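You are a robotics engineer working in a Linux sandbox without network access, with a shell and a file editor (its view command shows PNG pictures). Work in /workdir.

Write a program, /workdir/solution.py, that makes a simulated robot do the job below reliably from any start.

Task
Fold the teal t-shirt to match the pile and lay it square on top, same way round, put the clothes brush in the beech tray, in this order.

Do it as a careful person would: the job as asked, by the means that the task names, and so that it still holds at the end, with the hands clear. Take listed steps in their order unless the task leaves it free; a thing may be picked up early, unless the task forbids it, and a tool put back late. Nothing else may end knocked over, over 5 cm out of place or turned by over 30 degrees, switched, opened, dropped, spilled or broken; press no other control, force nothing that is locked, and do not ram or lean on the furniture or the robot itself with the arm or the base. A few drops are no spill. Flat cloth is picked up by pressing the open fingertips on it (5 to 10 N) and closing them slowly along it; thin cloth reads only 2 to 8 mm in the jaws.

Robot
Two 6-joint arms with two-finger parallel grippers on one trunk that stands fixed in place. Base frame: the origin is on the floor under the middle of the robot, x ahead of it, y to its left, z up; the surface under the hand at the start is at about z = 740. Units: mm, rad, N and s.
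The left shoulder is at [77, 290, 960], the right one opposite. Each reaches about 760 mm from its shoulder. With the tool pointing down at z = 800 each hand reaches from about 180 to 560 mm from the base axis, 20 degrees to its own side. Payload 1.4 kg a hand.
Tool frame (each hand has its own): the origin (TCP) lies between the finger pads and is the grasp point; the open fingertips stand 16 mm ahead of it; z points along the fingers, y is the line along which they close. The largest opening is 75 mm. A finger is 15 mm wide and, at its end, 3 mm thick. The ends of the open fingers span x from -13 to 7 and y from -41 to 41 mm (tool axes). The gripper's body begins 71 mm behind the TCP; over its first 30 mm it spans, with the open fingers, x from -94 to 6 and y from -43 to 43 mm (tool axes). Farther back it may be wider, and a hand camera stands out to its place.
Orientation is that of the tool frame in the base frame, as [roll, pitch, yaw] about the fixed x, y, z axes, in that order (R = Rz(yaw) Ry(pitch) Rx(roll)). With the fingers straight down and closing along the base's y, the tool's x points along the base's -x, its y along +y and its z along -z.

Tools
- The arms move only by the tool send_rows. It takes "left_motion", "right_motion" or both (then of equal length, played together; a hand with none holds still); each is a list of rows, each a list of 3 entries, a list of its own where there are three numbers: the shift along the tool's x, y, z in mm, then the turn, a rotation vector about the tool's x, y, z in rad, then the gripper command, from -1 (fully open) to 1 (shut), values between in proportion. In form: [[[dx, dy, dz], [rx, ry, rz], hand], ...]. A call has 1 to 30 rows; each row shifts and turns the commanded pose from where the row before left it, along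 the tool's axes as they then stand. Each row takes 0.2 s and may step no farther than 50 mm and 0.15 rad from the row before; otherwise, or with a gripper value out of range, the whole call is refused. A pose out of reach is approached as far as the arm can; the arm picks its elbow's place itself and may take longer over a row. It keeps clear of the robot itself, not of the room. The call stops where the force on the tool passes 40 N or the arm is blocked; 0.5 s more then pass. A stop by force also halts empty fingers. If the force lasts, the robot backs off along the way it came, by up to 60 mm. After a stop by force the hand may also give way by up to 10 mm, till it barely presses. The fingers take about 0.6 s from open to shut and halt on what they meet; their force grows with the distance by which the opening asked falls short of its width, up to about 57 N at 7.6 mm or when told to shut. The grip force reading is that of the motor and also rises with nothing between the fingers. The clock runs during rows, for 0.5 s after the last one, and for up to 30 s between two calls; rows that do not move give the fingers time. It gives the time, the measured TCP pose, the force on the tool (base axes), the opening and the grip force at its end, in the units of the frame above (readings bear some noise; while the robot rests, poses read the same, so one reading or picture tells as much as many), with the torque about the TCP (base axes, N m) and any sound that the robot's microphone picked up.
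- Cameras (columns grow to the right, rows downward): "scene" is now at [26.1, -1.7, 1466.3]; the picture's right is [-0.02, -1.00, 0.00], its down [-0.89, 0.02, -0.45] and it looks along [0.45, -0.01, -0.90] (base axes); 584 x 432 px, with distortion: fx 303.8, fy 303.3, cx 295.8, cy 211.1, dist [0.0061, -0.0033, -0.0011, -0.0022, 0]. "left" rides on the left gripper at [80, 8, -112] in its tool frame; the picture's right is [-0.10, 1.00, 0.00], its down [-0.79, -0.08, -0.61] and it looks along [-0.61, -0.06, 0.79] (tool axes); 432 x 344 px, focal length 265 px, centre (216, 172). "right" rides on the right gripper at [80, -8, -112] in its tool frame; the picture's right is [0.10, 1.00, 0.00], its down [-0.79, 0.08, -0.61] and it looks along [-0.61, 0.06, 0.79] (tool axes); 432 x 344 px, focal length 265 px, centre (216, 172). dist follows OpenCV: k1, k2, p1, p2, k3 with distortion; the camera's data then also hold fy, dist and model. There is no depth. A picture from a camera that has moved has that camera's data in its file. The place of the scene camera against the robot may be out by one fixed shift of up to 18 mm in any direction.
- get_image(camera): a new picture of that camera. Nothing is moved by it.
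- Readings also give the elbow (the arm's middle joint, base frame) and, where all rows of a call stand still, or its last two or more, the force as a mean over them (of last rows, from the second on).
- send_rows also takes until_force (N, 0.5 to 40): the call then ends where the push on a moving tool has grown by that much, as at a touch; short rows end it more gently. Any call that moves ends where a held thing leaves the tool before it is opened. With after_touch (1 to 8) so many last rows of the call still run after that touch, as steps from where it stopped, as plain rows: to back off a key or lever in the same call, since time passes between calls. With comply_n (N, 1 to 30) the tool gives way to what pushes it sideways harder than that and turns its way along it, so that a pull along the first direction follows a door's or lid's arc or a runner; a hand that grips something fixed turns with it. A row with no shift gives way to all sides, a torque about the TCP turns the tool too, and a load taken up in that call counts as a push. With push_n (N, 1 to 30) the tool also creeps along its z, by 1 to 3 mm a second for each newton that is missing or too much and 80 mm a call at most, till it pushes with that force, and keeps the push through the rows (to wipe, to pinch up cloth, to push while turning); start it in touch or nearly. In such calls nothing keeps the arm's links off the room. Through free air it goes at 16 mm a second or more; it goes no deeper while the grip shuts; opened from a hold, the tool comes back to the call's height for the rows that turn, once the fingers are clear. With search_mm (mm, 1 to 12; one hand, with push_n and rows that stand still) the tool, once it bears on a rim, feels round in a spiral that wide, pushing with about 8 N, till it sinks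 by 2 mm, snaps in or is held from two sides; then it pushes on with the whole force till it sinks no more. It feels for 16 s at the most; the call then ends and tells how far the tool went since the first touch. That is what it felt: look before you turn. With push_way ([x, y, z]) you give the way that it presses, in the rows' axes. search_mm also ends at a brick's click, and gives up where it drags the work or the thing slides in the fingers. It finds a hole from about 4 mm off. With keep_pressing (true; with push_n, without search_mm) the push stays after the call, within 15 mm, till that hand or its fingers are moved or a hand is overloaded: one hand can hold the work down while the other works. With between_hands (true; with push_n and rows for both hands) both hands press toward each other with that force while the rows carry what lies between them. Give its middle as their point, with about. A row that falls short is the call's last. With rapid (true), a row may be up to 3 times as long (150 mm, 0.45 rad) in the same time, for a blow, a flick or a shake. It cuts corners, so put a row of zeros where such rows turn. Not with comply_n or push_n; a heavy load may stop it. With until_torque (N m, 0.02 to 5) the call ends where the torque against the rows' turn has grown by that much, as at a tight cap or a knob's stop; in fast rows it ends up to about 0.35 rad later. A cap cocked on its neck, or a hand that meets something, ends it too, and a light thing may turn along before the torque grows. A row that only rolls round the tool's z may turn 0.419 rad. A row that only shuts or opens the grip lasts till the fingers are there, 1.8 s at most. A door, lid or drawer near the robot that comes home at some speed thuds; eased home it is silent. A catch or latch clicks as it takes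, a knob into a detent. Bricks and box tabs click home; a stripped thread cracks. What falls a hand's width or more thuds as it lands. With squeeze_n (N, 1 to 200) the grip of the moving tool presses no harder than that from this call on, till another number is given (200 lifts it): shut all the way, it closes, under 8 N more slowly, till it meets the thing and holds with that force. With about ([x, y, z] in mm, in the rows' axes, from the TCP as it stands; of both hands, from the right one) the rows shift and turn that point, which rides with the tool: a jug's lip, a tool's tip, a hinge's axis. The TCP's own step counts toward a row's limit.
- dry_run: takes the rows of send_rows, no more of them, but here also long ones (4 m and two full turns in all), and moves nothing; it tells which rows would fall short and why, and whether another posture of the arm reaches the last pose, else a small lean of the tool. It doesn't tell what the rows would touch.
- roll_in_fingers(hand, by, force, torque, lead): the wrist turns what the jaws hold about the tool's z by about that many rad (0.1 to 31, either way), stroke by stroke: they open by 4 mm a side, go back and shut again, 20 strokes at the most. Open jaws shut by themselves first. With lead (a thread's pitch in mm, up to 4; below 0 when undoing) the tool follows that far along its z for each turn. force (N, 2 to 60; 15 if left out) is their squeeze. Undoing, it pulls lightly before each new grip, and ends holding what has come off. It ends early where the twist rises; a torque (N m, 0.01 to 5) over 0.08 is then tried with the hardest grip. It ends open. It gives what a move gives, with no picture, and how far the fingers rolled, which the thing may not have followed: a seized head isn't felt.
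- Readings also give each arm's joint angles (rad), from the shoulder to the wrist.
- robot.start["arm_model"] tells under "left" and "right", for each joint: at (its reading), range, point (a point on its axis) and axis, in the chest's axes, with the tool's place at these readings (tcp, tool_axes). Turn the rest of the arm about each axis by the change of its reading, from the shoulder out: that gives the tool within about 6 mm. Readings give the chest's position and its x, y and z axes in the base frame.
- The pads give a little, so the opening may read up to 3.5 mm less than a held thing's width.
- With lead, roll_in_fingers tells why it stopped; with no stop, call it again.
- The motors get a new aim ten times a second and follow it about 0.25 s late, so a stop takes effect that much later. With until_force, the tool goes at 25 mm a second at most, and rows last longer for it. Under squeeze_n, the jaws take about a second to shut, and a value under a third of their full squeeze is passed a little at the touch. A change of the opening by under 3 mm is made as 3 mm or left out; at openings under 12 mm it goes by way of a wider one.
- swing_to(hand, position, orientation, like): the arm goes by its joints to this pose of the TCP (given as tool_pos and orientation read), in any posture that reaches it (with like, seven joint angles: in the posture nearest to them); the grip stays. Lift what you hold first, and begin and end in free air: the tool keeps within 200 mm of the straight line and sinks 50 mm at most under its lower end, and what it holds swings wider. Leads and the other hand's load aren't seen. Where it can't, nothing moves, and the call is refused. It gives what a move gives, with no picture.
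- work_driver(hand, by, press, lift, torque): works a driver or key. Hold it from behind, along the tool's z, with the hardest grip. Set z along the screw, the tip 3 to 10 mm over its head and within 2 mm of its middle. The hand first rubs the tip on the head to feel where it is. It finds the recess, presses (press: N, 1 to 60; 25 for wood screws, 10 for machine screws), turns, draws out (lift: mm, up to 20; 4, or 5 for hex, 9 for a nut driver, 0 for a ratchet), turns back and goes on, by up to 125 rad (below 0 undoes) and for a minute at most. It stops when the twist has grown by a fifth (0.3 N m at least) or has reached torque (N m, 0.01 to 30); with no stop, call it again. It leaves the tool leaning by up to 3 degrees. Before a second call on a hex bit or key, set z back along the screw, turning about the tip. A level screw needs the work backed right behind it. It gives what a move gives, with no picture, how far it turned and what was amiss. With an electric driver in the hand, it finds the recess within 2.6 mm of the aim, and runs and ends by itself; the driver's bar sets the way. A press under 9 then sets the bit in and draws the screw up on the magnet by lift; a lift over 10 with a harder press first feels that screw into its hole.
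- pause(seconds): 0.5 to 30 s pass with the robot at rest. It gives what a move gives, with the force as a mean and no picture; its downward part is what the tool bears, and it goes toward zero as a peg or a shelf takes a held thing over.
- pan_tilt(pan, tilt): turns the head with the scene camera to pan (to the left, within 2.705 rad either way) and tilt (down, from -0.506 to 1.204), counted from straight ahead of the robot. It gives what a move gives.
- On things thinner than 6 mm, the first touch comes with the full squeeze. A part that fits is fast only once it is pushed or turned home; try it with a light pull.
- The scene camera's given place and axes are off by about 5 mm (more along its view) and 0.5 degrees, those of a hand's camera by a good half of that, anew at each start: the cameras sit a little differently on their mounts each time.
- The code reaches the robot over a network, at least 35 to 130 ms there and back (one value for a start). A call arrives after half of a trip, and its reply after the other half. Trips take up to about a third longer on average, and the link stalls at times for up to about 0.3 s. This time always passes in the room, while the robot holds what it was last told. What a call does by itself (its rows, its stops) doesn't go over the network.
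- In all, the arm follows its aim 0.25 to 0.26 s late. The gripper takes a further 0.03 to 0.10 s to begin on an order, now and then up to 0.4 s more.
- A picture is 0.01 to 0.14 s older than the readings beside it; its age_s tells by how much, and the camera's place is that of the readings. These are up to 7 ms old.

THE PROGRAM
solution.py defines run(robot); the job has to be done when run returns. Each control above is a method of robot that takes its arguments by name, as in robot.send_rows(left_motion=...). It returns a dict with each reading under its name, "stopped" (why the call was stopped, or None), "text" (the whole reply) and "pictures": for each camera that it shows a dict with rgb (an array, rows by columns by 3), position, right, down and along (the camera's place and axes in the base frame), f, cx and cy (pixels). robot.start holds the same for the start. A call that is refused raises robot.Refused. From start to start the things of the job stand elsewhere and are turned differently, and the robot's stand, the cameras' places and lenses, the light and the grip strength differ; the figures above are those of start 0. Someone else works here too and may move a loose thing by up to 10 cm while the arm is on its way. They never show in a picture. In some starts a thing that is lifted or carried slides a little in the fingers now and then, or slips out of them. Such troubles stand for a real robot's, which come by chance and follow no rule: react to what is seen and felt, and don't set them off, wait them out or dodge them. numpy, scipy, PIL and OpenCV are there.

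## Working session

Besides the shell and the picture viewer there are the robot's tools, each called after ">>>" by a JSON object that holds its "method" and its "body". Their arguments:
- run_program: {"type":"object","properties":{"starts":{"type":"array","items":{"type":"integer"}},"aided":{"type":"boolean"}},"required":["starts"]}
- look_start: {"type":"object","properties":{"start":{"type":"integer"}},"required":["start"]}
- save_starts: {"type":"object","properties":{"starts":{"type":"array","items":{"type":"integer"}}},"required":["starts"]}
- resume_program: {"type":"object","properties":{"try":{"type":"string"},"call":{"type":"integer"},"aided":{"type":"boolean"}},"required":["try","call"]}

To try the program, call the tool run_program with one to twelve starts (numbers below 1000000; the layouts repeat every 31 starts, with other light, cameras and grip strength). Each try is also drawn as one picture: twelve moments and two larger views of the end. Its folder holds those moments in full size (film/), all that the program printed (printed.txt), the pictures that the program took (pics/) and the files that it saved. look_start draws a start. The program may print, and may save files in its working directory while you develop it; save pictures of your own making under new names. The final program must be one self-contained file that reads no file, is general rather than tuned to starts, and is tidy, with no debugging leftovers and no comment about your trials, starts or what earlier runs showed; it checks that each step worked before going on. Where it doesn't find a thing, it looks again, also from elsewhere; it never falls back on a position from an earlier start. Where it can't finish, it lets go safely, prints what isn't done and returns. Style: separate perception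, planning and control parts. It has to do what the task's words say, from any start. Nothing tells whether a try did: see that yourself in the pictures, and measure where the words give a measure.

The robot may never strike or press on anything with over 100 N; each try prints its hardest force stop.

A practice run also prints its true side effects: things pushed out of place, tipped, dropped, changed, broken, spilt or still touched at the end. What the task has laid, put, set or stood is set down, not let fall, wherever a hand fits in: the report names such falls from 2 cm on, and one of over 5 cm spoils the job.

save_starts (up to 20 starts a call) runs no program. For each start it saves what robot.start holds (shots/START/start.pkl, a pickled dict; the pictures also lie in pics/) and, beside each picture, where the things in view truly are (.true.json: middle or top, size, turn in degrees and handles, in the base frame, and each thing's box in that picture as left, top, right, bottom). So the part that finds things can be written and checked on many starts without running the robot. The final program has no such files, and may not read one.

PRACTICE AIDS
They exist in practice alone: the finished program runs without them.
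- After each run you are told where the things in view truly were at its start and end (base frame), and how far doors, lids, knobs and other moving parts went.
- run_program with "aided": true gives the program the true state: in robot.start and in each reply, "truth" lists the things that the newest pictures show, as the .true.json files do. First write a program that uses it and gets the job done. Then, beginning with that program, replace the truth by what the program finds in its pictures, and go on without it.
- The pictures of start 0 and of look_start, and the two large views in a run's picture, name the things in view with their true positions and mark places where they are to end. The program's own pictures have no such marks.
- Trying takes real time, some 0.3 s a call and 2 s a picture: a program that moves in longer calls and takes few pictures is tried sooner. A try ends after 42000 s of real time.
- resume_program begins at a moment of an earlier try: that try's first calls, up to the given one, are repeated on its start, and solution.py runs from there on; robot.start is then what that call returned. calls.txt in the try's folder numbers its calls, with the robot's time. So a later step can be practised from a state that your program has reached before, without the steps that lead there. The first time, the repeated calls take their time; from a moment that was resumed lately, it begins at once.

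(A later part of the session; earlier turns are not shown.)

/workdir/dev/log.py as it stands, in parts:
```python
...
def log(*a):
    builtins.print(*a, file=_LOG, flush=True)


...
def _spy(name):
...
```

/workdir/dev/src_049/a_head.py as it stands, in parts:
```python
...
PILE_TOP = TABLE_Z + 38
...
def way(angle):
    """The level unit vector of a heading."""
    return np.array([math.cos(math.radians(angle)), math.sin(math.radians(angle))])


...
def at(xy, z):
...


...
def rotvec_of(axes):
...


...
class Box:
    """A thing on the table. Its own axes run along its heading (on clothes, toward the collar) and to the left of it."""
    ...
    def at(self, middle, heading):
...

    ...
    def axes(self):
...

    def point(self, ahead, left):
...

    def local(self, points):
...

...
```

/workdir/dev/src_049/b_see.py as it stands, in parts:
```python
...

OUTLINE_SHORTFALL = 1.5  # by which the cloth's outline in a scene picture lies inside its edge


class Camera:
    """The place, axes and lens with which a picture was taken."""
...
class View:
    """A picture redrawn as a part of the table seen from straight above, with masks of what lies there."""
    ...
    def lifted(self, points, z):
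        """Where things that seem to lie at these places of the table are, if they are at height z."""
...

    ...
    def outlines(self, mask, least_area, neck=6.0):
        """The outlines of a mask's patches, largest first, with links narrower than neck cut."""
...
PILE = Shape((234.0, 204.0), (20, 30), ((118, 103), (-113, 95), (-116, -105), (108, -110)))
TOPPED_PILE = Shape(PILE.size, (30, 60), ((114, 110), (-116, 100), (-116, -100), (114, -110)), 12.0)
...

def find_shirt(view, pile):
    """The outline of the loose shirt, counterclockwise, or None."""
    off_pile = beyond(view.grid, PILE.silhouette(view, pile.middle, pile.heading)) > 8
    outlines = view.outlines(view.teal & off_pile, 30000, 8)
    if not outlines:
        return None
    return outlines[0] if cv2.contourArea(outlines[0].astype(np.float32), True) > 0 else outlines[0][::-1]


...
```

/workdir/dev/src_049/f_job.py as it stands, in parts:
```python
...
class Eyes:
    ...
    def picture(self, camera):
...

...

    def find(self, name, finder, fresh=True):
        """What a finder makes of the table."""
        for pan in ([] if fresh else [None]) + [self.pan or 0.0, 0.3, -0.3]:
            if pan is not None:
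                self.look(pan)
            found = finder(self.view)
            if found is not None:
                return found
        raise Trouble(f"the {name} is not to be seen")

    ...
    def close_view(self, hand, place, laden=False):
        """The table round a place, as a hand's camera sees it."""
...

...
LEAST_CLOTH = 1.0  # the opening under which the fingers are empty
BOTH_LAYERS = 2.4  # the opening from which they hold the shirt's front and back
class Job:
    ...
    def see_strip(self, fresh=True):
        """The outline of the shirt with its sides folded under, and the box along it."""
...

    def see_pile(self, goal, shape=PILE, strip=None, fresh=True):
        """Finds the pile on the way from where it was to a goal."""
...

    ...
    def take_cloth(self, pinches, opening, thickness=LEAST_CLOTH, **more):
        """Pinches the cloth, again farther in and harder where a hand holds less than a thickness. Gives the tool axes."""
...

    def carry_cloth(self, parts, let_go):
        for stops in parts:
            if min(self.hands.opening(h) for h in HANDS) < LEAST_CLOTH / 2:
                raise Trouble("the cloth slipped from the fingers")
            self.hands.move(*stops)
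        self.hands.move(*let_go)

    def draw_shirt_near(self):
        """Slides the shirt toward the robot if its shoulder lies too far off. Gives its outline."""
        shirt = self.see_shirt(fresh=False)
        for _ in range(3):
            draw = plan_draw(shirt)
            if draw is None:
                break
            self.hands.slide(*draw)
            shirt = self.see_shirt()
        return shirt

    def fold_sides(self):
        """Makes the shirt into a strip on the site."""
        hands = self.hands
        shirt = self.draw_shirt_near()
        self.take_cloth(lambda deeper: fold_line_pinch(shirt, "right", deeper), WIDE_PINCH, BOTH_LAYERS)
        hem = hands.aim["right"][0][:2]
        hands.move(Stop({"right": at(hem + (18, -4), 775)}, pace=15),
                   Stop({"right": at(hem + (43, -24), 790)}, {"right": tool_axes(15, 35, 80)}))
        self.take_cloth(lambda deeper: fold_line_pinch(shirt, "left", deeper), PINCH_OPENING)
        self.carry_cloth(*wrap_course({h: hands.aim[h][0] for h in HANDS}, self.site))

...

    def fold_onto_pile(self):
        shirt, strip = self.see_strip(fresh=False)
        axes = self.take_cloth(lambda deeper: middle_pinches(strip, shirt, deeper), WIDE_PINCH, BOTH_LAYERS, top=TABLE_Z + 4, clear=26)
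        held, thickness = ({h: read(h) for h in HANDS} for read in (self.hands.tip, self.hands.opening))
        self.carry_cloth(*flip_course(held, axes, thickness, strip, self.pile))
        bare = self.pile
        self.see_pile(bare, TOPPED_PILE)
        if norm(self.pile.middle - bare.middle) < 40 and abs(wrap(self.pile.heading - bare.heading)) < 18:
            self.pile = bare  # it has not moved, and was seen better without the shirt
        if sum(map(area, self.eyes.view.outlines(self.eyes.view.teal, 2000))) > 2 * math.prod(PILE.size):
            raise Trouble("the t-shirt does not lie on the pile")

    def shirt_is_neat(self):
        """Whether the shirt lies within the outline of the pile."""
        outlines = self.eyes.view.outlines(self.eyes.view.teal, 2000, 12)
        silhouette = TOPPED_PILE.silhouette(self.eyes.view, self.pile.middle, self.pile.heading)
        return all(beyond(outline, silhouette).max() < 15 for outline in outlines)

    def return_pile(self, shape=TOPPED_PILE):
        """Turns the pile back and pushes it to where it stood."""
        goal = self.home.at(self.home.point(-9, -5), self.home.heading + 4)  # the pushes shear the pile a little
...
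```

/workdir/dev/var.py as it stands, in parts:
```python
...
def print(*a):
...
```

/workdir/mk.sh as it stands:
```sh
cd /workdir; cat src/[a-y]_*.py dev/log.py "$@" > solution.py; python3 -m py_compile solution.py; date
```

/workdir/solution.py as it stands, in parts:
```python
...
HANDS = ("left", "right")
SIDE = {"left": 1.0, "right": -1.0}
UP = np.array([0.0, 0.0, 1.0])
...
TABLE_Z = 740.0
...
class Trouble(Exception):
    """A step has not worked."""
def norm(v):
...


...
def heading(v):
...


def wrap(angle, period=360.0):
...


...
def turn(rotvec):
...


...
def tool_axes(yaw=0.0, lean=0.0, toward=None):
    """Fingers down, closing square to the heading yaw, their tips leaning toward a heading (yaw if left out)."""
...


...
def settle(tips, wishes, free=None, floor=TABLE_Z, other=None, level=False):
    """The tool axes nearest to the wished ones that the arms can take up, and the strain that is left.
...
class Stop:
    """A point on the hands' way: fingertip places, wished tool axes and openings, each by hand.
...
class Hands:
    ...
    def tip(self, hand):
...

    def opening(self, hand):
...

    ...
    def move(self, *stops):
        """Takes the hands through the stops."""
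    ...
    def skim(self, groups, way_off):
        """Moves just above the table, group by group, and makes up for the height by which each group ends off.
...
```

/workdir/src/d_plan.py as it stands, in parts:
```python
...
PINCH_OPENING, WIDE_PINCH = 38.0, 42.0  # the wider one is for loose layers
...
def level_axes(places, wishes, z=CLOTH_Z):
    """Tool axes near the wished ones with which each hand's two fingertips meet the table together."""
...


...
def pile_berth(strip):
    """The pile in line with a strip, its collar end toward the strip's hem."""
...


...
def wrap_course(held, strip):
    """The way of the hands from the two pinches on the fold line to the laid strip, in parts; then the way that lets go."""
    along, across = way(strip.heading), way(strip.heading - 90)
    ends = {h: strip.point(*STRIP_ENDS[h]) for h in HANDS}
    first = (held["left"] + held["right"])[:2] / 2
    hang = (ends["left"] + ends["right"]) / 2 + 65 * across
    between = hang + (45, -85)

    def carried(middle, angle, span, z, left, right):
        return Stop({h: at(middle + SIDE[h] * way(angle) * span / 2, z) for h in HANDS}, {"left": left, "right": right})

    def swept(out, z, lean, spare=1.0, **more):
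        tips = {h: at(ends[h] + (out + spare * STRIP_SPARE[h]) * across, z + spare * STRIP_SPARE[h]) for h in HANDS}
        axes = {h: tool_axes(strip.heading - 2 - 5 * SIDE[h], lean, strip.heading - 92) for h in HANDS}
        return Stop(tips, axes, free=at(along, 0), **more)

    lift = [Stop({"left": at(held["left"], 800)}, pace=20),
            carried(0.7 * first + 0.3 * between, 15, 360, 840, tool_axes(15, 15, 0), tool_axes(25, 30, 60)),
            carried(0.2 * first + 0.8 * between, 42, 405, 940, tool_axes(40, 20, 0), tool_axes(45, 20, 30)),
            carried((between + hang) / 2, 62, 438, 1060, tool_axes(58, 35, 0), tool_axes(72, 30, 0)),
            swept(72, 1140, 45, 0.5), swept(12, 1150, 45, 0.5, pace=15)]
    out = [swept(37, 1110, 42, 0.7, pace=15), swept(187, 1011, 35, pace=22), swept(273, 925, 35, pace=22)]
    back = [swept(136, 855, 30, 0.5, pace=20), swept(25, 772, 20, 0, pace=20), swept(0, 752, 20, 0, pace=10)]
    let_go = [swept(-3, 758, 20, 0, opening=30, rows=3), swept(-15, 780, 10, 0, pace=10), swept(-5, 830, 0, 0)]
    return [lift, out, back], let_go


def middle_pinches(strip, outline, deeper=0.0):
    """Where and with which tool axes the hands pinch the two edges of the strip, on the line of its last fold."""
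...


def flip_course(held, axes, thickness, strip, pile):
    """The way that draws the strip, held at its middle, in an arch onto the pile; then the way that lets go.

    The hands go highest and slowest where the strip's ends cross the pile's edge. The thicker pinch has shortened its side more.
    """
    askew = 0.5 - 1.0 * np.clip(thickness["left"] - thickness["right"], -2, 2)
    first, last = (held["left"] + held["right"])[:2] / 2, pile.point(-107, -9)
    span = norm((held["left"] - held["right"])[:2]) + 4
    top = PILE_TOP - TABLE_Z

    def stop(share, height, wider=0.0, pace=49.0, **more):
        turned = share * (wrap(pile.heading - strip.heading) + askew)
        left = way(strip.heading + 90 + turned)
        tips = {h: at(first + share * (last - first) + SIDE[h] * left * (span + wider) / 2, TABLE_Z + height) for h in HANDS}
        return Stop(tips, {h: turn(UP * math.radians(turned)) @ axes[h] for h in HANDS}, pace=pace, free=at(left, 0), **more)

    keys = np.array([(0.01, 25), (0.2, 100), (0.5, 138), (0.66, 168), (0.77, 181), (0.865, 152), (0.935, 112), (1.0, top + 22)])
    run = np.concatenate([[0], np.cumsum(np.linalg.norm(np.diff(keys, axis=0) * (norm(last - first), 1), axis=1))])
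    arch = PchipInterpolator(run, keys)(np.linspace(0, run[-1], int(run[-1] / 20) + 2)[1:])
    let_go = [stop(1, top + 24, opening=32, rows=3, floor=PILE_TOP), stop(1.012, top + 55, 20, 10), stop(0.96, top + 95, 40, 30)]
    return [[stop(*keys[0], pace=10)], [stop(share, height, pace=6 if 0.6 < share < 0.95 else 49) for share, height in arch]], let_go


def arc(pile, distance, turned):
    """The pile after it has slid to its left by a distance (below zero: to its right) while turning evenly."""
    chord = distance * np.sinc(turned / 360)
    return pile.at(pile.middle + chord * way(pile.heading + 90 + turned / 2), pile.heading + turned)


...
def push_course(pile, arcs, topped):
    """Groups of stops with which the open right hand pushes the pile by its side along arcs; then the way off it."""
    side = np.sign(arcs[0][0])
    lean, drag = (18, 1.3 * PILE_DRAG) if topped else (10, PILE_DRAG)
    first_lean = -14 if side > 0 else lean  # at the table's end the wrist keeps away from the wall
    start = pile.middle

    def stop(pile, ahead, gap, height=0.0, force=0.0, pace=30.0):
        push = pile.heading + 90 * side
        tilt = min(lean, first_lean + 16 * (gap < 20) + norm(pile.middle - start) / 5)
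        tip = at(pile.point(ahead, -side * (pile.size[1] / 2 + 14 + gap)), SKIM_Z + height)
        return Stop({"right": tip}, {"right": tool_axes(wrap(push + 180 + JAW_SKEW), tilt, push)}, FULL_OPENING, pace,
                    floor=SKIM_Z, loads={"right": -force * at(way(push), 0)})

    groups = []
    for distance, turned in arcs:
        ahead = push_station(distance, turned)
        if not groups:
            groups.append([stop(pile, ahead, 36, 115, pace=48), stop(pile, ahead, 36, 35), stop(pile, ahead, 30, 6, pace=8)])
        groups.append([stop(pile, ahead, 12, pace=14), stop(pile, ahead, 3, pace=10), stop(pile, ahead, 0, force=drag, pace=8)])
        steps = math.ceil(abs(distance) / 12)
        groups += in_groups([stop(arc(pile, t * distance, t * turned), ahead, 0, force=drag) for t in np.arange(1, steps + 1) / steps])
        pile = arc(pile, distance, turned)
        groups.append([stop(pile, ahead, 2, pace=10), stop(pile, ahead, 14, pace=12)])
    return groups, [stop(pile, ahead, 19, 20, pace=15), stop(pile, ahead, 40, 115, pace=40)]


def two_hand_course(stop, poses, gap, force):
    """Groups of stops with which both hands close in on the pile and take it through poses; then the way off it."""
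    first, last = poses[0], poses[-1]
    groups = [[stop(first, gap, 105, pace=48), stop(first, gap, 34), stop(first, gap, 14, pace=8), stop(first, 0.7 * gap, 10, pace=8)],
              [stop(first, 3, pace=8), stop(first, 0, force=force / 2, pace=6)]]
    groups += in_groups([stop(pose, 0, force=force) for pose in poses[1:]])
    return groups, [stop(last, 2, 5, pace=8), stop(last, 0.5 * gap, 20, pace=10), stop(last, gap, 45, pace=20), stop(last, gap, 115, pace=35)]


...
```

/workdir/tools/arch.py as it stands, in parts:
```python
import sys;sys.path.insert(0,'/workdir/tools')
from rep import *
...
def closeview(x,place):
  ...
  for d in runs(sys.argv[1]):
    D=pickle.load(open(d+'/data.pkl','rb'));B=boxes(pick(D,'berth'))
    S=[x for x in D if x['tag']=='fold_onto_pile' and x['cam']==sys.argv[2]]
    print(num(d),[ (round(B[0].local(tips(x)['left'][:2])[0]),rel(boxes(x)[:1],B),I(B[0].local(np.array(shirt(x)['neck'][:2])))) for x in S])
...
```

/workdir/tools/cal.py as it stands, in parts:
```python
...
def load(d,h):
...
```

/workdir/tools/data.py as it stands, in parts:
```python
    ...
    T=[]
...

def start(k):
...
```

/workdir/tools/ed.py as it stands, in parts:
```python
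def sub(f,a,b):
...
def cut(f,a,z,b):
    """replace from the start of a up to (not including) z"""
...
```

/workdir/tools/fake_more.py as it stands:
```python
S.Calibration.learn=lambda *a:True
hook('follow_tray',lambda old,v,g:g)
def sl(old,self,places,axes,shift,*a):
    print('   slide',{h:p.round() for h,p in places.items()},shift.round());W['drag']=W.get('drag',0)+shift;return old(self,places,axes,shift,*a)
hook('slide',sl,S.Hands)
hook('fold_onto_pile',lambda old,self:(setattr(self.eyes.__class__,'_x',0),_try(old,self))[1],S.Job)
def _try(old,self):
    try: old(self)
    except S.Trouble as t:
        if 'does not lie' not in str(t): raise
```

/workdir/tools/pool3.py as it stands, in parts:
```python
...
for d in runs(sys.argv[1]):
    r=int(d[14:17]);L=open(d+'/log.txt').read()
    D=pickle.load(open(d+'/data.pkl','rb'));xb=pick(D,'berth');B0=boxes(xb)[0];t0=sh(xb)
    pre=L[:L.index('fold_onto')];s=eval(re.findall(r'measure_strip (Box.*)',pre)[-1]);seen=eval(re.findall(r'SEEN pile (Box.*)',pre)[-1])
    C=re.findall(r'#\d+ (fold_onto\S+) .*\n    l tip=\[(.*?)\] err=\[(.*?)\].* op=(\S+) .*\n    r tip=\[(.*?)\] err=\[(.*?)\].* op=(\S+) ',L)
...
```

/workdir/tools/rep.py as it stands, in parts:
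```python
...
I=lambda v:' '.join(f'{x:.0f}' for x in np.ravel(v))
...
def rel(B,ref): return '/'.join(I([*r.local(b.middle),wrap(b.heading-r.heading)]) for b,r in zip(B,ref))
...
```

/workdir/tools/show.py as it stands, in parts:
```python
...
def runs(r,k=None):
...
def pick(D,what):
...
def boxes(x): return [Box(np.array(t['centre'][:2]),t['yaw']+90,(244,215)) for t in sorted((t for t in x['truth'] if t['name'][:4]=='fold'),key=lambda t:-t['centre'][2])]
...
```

View /workdir/v/a.png

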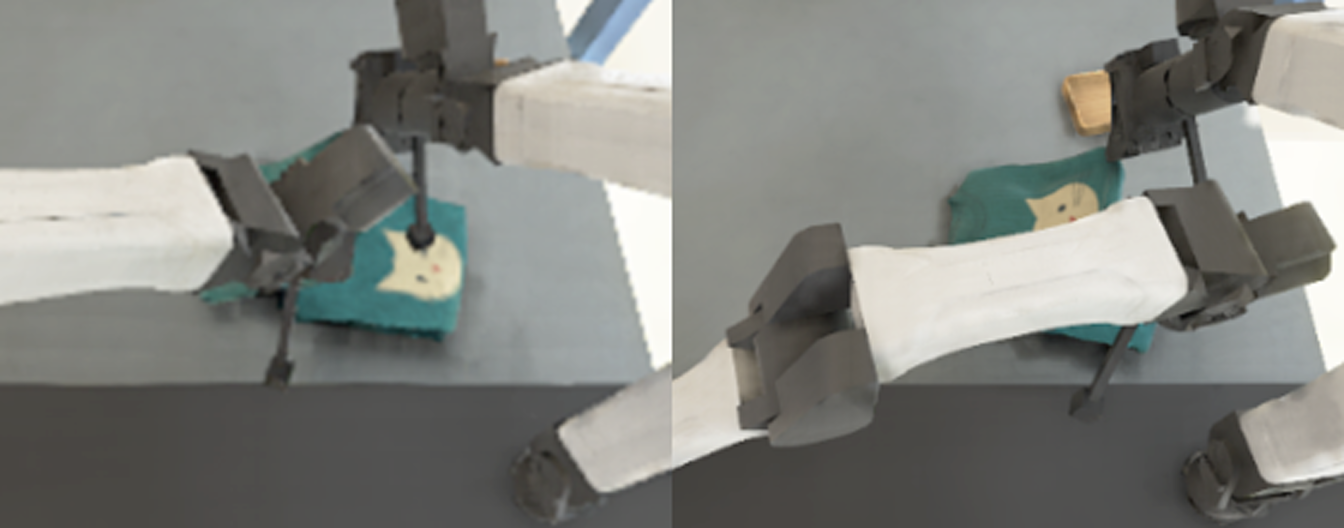

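```bash
cd /workdir && cp -r src dev/src_053 && cat tools/ed.py && python3 - <<'E'
import sys;sys.path.insert(0,'tools')
from ed import *
sub('src/b_see.py','''def find_shirt(view, pile):''','''def teal_points(view, pile):
    """Where a view shows cloth at the height of the pile's top, in the pile's axes."""
    solid = cv2.morphologyEx(view.teal.astype(np.uint8), cv2.MORPH_OPEN, np.ones((3, 3), np.uint8))
    return pile.local(view.lifted(view.grid[solid > 0], PILE_TOP)).T


def follow_top(view, pile):
    """The pile's top shirt, if its rear edge shows that it has been dragged backward; otherwise None."""
    ahead, left = teal_points(view, pile)
    rear = [ahead[np.abs(left - station) < 15].min(initial=0) for station in (-55, 55)]
    turned, dragged = math.degrees(math.atan2(rear[0] - rear[1], 110)), np.mean(rear) + pile.size[0] / 2
    if not -90 < dragged < -7 or abs(turned) > 20:
        return None
    return pile.at(pile.point(50 + dragged, 0) - 50 * way(pile.heading + turned), pile.heading + turned)


def shoulder_overhang(view, pile):
    """How far the right shoulder of the shirt that is drawn onto the pile stands out over its edge."""
    ahead, left = teal_points(view, pile)
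    return max(-left[np.abs(ahead - 125) < 25].min(initial=0) - pile.size[1] / 2, 0)


def find_shirt(view, pile):''')
E
sh mk.sh; cat > tools/arch3.py <<'E'
import sys;sys.path.insert(0,'/workdir/tools')
from arch import *
for d in runs(sys.argv[1]):
    D=pickle.load(open(d+'/data.pkl','rb'));B=boxes(pick(D,'berth'));L=open(d+'/log.txt').read();seen=eval(re.findall(r'SEEN pile (Box.*)',L[:L.index('fold_onto')])[-1])
    s=f'{num(d)} seen {rel([seen],B)}: '
    for x in [x for x in D if x['tag']=='fold_onto_pile' and x['cam']=='left'][:4]:
        cam,v=closeview(x,seen.point(-60,0));a,l=teal_points(v,seen);r=[a[np.abs(l-k)<15].min(initial=0) for k in(-55,55)]
        f=follow_top(v,seen)
        s+=f"| {I(r)} {rel([f],[seen]) if f else ''} ({rel(boxes(x)[:1],B)}) "
    print(s)
E
python3 tools/arch3.py 055
```

```text
def sub(f,a,b):
    f='/workdir/'+f;s=open(f).read();assert s.count(a)==1,(f,s.count(a),a);open(f,'w').write(s.replace(a,b))
def cut(f,a,z,b):
    """replace from the start of a up to (not including) z"""
    f='/workdir/'+f;s=open(f).read();assert s.count(a)==1,(f,s.count(a),a);i=s.index(a);j=s.index(z,i+1) if z else len(s);open(f,'w').write(s[:i]+b+s[j:])
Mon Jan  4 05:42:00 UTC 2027
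11 seen 2 -2 -1: | -108 -104  (0 0 0) | -109 -105  (0 0 0) | -116 -111  (-1 1 -1) | 0 -108  (-1 1 -1) 
218 seen -1 -1 -1: | -113 -109  (0 0 0) | -115 0  (0 0 0) | -114 -111  (0 0 0) | 0 -109  (0 0 0) 
221 seen 2 -1 -1: | -106 0  (0 0 0) | -107 0  (0 0 0) | -114 -109  (0 0 0) | 0 -108  (0 0 0) 
223 seen 3 1 -1: | -118 0  (0 0 0) | -118 0  (0 0 0) | -118 -116  (-1 -0 0) | -116 -115  (-1 -0 0) 
225 seen 1 2 -1: | -113 -110  (0 0 0) | -113 -110  (0 0 0) | -113 -110  (0 0 0) | 0 -108  (0 0 0) 
227 seen 1 3 -1: | -111 0  (0 0 0) | -112 0  (0 0 0) | -112 -108  (0 0 0) | 0 -108  (0 0 0) 
233 seen 3 3 -2: | -141 0  (-21 4 -6) | -158 0  (-34 7 -8) | -171 -149 -43 10 -11 (-43 10 -10) | -168 -149 -40 9 -10 (-43 10 -10) 
236 seen 3 -0 -2: | -109 -106  (0 0 0) | -110 -107  (0 0 0) | -113 -110  (0 0 0) | 0 -110  (0 0 0) 
```

```bash
cd /workdir && python3 - <<'E'
import sys;sys.path.insert(0,'tools')
from ed import *
cut('src/b_see.py','def teal_points','def find_shirt','''def teal_points(view, pile):
    """Where a view shows cloth at the height of the pile's top, in the pile's axes."""
    solid = cv2.morphologyEx(view.teal.astype(np.uint8), cv2.MORPH_OPEN, np.ones((3, 3), np.uint8))
    return pile.local(view.lifted(view.grid[solid > 0], PILE_TOP))


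def follow_top(view, pile):
    """Where the pile's top shirt lies, if its rear edge shows that it has been dragged backward; otherwise None."""
    points = teal_points(view, pile)
    points = points[np.abs(points[:, 1]) < 75]
    if len(points) < 1000:
        return None
    planes = ConvexHull(points).equations
    ahead, left, offset = planes[planes[:, 0] < 0].T
    corner, middle = ((-(left * station + offset) / ahead).max() for station in (-55, 0))
    dragged, turned = middle + pile.size[0] / 2 - 4, math.degrees(math.atan2(corner - middle, 55))
    if not -90 < dragged < -8 or abs(turned) > 20:
        return None
    return pile.at(pile.point(DRAG_PIVOT + dragged, 0) - DRAG_PIVOT * way(pile.heading + turned), pile.heading + turned)


def shoulder_overhang(view, pile):
    """How far the right shoulder of the shirt that is being drawn onto the pile stands out over its side."""
    ahead, left = teal_points(view, pile).T
    return max(-left[np.abs(ahead - 125) < 25].min(initial=0) - pile.size[1] / 2, 0)


''')
sub('src/b_see.py','''inside its edge
''','''inside its edge
DRAG_PIVOT = 50.0  # how far ahead of its middle a folded shirt turns when it is dragged by its front edge
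''')
cut('src/d_plan.py','def flip_course','def arc(','''def flip_course(held, axes, strip, pile, askew):
    """The way that draws the strip, held at its middle, in an arch onto the pile: the lift, the climb, the descent and the letting go.

    The hands go highest and slowest where the strip's ends cross the pile's edge. askew swings these ends to the left.
    """
    first, last = (held["left"] + held["right"])[:2] / 2, pile.point(-107, -9)
    span = norm((held["left"] - held["right"])[:2]) + 4
    top = PILE_TOP - TABLE_Z

    def stop(share, height, wider=0.0, pace=49.0, **more):
        turned = share * (wrap(pile.heading - strip.heading) + askew)
        left = way(strip.heading + 90 + turned)
        tips = {h: at(first + share * (last - first) + SIDE[h] * left * (span + wider) / 2, TABLE_Z + height) for h in HANDS}
        yaw = {"left": turned - np.interp(share, (0.87, 0.96), (0, 20)), "right": turned}  # the left camera keeps off the robot
        return Stop(tips, {h: turn(UP * math.radians(yaw[h])) @ axes[h] for h in HANDS}, pace=pace, free=at(left, 0), **more)

    keys = np.array([(0.01, 25), (0.2, 100), (0.5, 138), (0.66, 168), (0.77, 181), (0.865, 152), (0.935, 112), (1.0, top + 22)])
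    run = np.concatenate([[0], np.cumsum(np.linalg.norm(np.diff(keys, axis=0) * (norm(last - first), 1), axis=1))])

    def arch(start, end):
        points = PchipInterpolator(run, keys)(np.linspace(start, end, int((end - start) / 20) + 2)[1:])
        return [stop(share, height, pace=6 if 0.6 < share < 0.95 else 49) for share, height in points]

    let_go = [stop(1, top + 24, opening=32, rows=3, floor=PILE_TOP), stop(1.012, top + 55, 20, 10), stop(0.96, top + 95, 40, 30)]
    return [stop(*keys[0], pace=10)], arch(0, run[5]), arch(run[5], run[-1]), let_go


''')
sub('src/d_plan.py','''to the laid strip, in parts; then the way that lets go."""''','''to the laid strip: the lift, the sweeps out and back, and the letting go."""''')
sub('src/d_plan.py','''    return [lift, out, back], let_go''','''    return lift, out, back, let_go''')
cut('src/f_job.py','    def carry_cloth','    def draw_shirt_near','''    def carry_cloth(self, parts):
        for stops in parts:
            if min(self.hands.opening(h) for h in HANDS) < LEAST_CLOTH / 2 and stops[0].opening is None:
                raise Trouble("the cloth slipped from the fingers")
            self.hands.move(*stops)

''')
sub('src/f_job.py','self.carry_cloth(*wrap_course','self.carry_cloth(wrap_course')
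cut('src/f_job.py','    def fold_onto_pile','    def shirt_is_neat','''    def fold_onto_pile(self):
        """Draws the strip onto the pile, and aims anew before it is laid down: it may have swung, or dragged the top shirt along."""
        hands, bare = self.hands, self.pile
        shirt, strip = self.see_strip(fresh=False)
        axes = self.take_cloth(lambda deeper: middle_pinches(strip, shirt, deeper), WIDE_PINCH, BOTH_LAYERS, top=TABLE_Z + 4, clear=26)
        held = {h: hands.tip(h) for h in HANDS}
        askew = 0.5 - np.clip(hands.opening("left") - hands.opening("right"), -2, 2)  # the thicker pinch has shortened its side more
        self.carry_cloth(flip_course(held, axes, strip, bare, askew)[:2])
        dragged = follow_top(self.eyes.close_view("left", bare.point(-60, 0)), bare)
        askew += np.clip((shoulder_overhang(self.eyes.glance(), bare) - 12) / 4, 0, 7)
        self.carry_cloth(flip_course(held, axes, strip, dragged or bare, askew)[2:])
        if dragged and norm(dragged.middle - bare.middle) > 15:
            hands.skim(*square_course(dragged, bare))
        self.see_pile(bare, TOPPED_PILE)
        if norm(self.pile.middle - bare.middle) < 40 and abs(wrap(self.pile.heading - bare.heading)) < 18:
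            self.pile = bare  # it has not moved, and was seen better without the shirt
        if sum(map(area, self.eyes.view.outlines(self.eyes.view.teal, 2000))) > 2 * math.prod(PILE.size):
            raise Trouble("the t-shirt does not lie on the pile")

''')
sub('src/f_job.py','''    def find(self, name''','''    def glance(self):
        """A view of the table with the hands left where they are."""
        return View(Camera(self.picture("scene"), self.fix))

    def find(self, name''')
sub('src/d_plan.py','''def two_hand_course''','''def square_course(top, pile):
    """The push from behind that takes the pile's top shirt back over the lower one."""
    crosswise = Box(top.middle, top.heading - 90, top.size[::-1])
    return push_course(crosswise, [(top.local(pile.middle)[0], wrap(pile.heading - top.heading))], topped=True)


def two_hand_course''')
sub('src/d_plan.py','first_lean = -14 if side > 0 else lean','first_lean = lean if topped or side < 0 else -14')
E
sh mk.sh; cat > /tmp/t.py <<'E'
import sys;sys.path.insert(0,'/workdir')
from solution import *
for x,y,hd in((419,177,73),(419,177,77),(434,177,80),(434,177,75),(434,167,75),(404,177,75),(434,137,77)):
    strip=Box(np.array([x,y+5.]),hd,(475,195));pile=pile_berth(strip)
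    pl={"left":strip.point(-3,80),"right":strip.point(-3,-80)}
    axes=level_axes(pl, {"left": tool_axes(strip.heading - 90, 10), "right": tool_axes(strip.heading - 75, 10)}, 745)
  
    for p in (pile,pile.at(pile.point(-44,10),hd-10)):
      P=flip_course({h:at(pl[h],745) for h in HANDS},axes,strip,p,0.5);s=f'{x} {y} {hd}: '
      for st in P[1][-1:]+P[2][1::2]+P[3]:
        A,e=settle(st.tips,st.axes,st.free,st.floor)
        s+=' | '+' '.join('%.0f,%.0f,%.0f'%(*100*p.axes()@A[h][:2,2],wrap(heading(A[h][:2,1])-p.heading)) for h in HANDS[:1])+' r%.0f'%(100*p.axes()[0]@A['right'][:2,2])+(' !%.2f'%e if e>.02 else '')
      print(s)
E
python3 /tmp/t.py
```

```text
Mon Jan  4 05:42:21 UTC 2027
419 177 73:  | -14,-55,-6 r32 | -4,-40,-17 r43 | -34,-7,-57 r30 | -30,3,23 r54 !0.07 | -30,2,23 r53 !0.06 | -34,-8,-6 r42 | -16,-45,-25 r28 !0.05
419 177 73:  | -11,-56,-4 r31 | -9,-39,-16 r38 | -37,-6,-5 r34 | -66,15,-53 r-14 | -66,15,-53 r-14 | -48,-1,-1 r21 !0.02 | -30,-36,-27 r35
419 177 77:  | -22,-53,-12 r36 | -17,-36,-22 r39 | -35,-19,-55 r24 | -62,-17,-57 r34 | -62,-17,-57 r35 | -59,-7,-58 r41 | -21,-41,-32 r32
419 177 77:  | -19,-54,-10 r37 | -21,-35,-20 r48 | -58,-13,-56 r41 | -64,-11,-58 r35 | -64,-11,-58 r35 | -44,-12,10 r39 | -28,-37,-37 r36
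434 177 80:  | -22,-54,-3 r39 | -26,-34,-17 r48 | -52,-30,-43 r44 | -51,-28,-44 r44 | -51,-28,-44 r44 | -58,-21,-47 r41 | -29,-37,-23 r50
434 177 80:  | -1,-56,-1 r27 | -28,-34,-10 r61 | -59,-25,-44 r37 | -57,-26,-47 r41 | -57,-26,-47 r41 | -44,-20,18 r68 !0.03 | -34,-35,-21 r47
434 177 75:  | 7,-56,-0 r25 | -10,-39,-13 r35 | -31,-21,-54 r23 | -61,-7,-48 r41 | -59,-5,-46 r42 | -39,-8,-0 r55 | -13,-45,-26 r23
434 177 75:  | -2,-56,0 r19 | -14,-38,-11 r46 | -39,-10,4 r48 | -63,-5,-52 r35 | -72,-9,-55 r19 | -41,-13,10 r45 | -23,-40,-29 r30
434 167 75:  | 5,-56,-0 r24 | -18,-37,-10 r50 | -53,-15,-50 r47 | -62,-7,-48 r40 | -62,-7,-48 r40 | -40,-10,4 r42 | -19,-42,-22 r31
434 167 75:  | 8,-56,4 r27 | -17,-38,-9 r47 | -60,-10,-51 r39 | -72,-8,-55 r21 | -72,-8,-55 r21 | -44,-14,13 r41 | -28,-37,-22 r46
404 177 75:  | -23,-52,-18 r31 | -11,-41,-39 r33 | -43,-5,-61 r58 | -56,-2,-63 r50 | -55,-2,-63 r50 | -40,-2,-9 r42 | -25,-39,-36 r29 !0.02
404 177 75:  | -22,-52,-16 r29 | -14,-39,-31 r41 !0.03 | -41,-5,-4 r35 | -79,10,-64 r21 | -83,9,-67 r16 | -49,-1,1 r21 | -34,-31,-38 r40
434 137 77:  | -12,-56,-0 r29 | -32,-34,-6 r37 | -61,-13,-42 r33 | -61,-14,-46 r33 | -61,-14,-46 r33 | -51,-13,16 r56 | -38,-34,-17 r18
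434 137 77:  | -10,-56,0 r26 | -36,-34,-3 r36 | -47,-20,20 r75 !0.04 | -68,-13,-50 r24 | -69,-13,-50 r24 | -53,-20,13 r78 !0.10 | -42,-33,-14 r24
```

```bash
cd /workdir && python3 - <<'E'
import sys;sys.path.insert(0,'tools')
from ed import *
cut('src/d_plan.py','        yaw = {"left": turned - np','    keys = np.array','''        wishes = {"left": turn(np.interp(share, (0.88, 0.99), (0, 1)) * stretching) @ axes["left"], "right": axes["right"]}
        return Stop(tips, {h: turn(UP * math.radians(turned)) @ wishes[h] for h in HANDS}, pace=pace, free=at(left, 0), **more)

''')
sub('src/d_plan.py','''    top = PILE_TOP - TABLE_Z
''','''    top = PILE_TOP - TABLE_Z
    stretching = rotvec_of(tool_axes(strip.heading - 115, 36, strip.heading - 180) @ axes["left"].T)  # the left hand reaches past the robot
''')
sub('src/d_plan.py','stop(0.96, top + 95, 40, 30)','stop(0.98, top + 95, 40, 30)')
E
sh mk.sh; sed -i 's/P\[2\]\[1::2\]/P[2][1:]/' /tmp/t.py; python3 /tmp/t.py
```

```text
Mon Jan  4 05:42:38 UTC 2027
419 177 73:  | -14,-55,-6 r32 | -37,-30,-12 r49 | -38,-14,-16 r55 | -42,7,-20 r55 | -75,16,-43 r37 | -76,17,-43 r38 | -76,17,-43 r38 | -46,8,-12 r48 | -60,-7,-28 r31
419 177 73:  | -11,-56,-4 r31 | -17,-37,-11 r31 | -36,-17,-13 r38 | -44,0,-7 r32 | -49,7,15 r36 | -57,18,35 r15 !0.02 | -55,15,33 r16 | -52,4,-1 r20 | -61,-7,-28 r23
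419 177 77:  | -22,-53,-12 r36 | -30,-31,-16 r53 | -47,-7,-21 r48 | -49,2,-28 r50 | -69,5,-36 r35 | -67,7,-35 r38 | -67,7,-35 r38 | -60,13,-33 r37 | -61,-7,-29 r32
419 177 77:  | -19,-54,-10 r37 | -37,-28,-15 r54 | -41,-13,-16 r53 | -47,-5,3 r43 | -71,9,-39 r35 | -74,10,-40 r32 | -74,10,-40 r32 | -55,-1,7 r36 | -61,-7,-29 r31
434 177 80:  | -22,-54,-3 r39 | -33,-32,-12 r57 | -49,-18,-21 r47 | -56,-12,-24 r40 | -62,-8,-29 r35 | -66,-2,-31 r37 | -66,-2,-31 r37 | -65,-1,-31 r33 | -62,-8,-29 r33
434 177 80:  | -1,-56,-1 r27 | -34,-32,-10 r57 | -50,-14,-21 r43 | -60,-9,-29 r36 | -63,-7,-29 r36 | -67,-3,-32 r35 | -67,-3,-32 r35 | -69,-1,-33 r29 | -61,-8,-28 r33
434 177 75:  | 7,-56,-0 r25 | -35,-32,-9 r51 | -39,-15,-16 r54 | -44,-1,-25 r53 | -62,4,-33 r42 | -70,4,-35 r38 | -70,4,-35 r38 | -58,11,-32 r38 | -61,-7,-28 r33
434 177 75:  | -2,-56,0 r19 | -34,-32,-9 r53 | -38,-16,-14 r54 | -44,-6,2 r44 | -75,6,-39 r29 | -77,7,-40 r24 | -76,7,-40 r25 | -74,14,-40 r27 | -60,-7,-28 r32
434 167 75:  | 5,-56,-0 r24 | -29,-33,-10 r55 | -39,-15,-15 r56 | -50,1,-26 r48 | -69,3,-34 r35 | -69,4,-35 r35 | -69,4,-35 r35 | -62,11,-33 r33 | -61,-7,-28 r32
434 167 75:  | 8,-56,4 r27 | -34,-32,-8 r51 | -40,-16,-12 r53 | -48,-6,5 r44 | -73,6,-38 r30 | -76,7,-39 r25 | -76,7,-39 r25 | -76,13,-42 r27 | -60,-7,-28 r31
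404 177 75:  | -23,-52,-18 r31 | -24,-33,-20 r33 | -41,-10,-21 r58 | -45,9,-21 r55 | -59,27,-13 r65 | -77,20,-45 r39 | -77,20,-45 r39 | -48,8,-11 r49 | -61,-6,-29 r30
404 177 75:  | -22,-52,-16 r29 | -24,-34,-20 r35 | -30,-19,-19 r44 | -44,-1,-5 r33 | -51,8,16 r37 | -58,18,35 r16 !0.03 | -56,16,34 r16 | -56,6,1 r19 | -62,-6,-30 r26
434 137 77:  | -12,-56,-0 r29 | -34,-32,-9 r43 | -52,-11,-17 r41 | -62,-3,-29 r32 | -66,-2,-31 r27 | -67,-1,-31 r27 | -67,-1,-31 r27 | -71,4,-35 r23 | -61,-7,-28 r27
434 137 77:  | -10,-56,0 r26 | -39,-31,-6 r42 | -53,-17,3 r29 | -74,-1,-34 r24 | -76,-1,-38 r23 | -79,0,-39 r23 | -79,0,-39 r23 | -83,6,-44 r23 | -63,-12,-20 r23
```

```bash
cd /workdir && cat >> dev/log.py <<'E'
_spy("follow_top")
_spy("shoulder_overhang")
_BIAS = [0.0]


def _flip(held, axes, strip, pile, askew, old=flip_course):
    log("   NOTE askew", round(float(askew), 1), _BIAS[0])
    return old(held, axes, strip, pile, askew + _BIAS[0])


flip_course = _flip
E
cat > dev/e34.py <<'E'


def run(robot, old=run):
    _BIAS[0] = (0.0, -4.0, -4.0)[int(robot.start["pictures"]["scene"]["f"] * 10) % 3]
    old(robot)
E
sh mk.sh dev/e34.py; OMP_NUM_THREADS=1 timeout 500 python3 tools/fake.py 0 | grep -E "Error|File|Stopped|== end|askew|overh|follow_top"
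```

```text
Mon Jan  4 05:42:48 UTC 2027
   NOTE askew 0.5 -4.0
   NOTE follow_top NoneType
   NOTE shoulder_overhang 44.0
   NOTE askew 7.5 -4.0
== end 0 247.2 cpu 5
```

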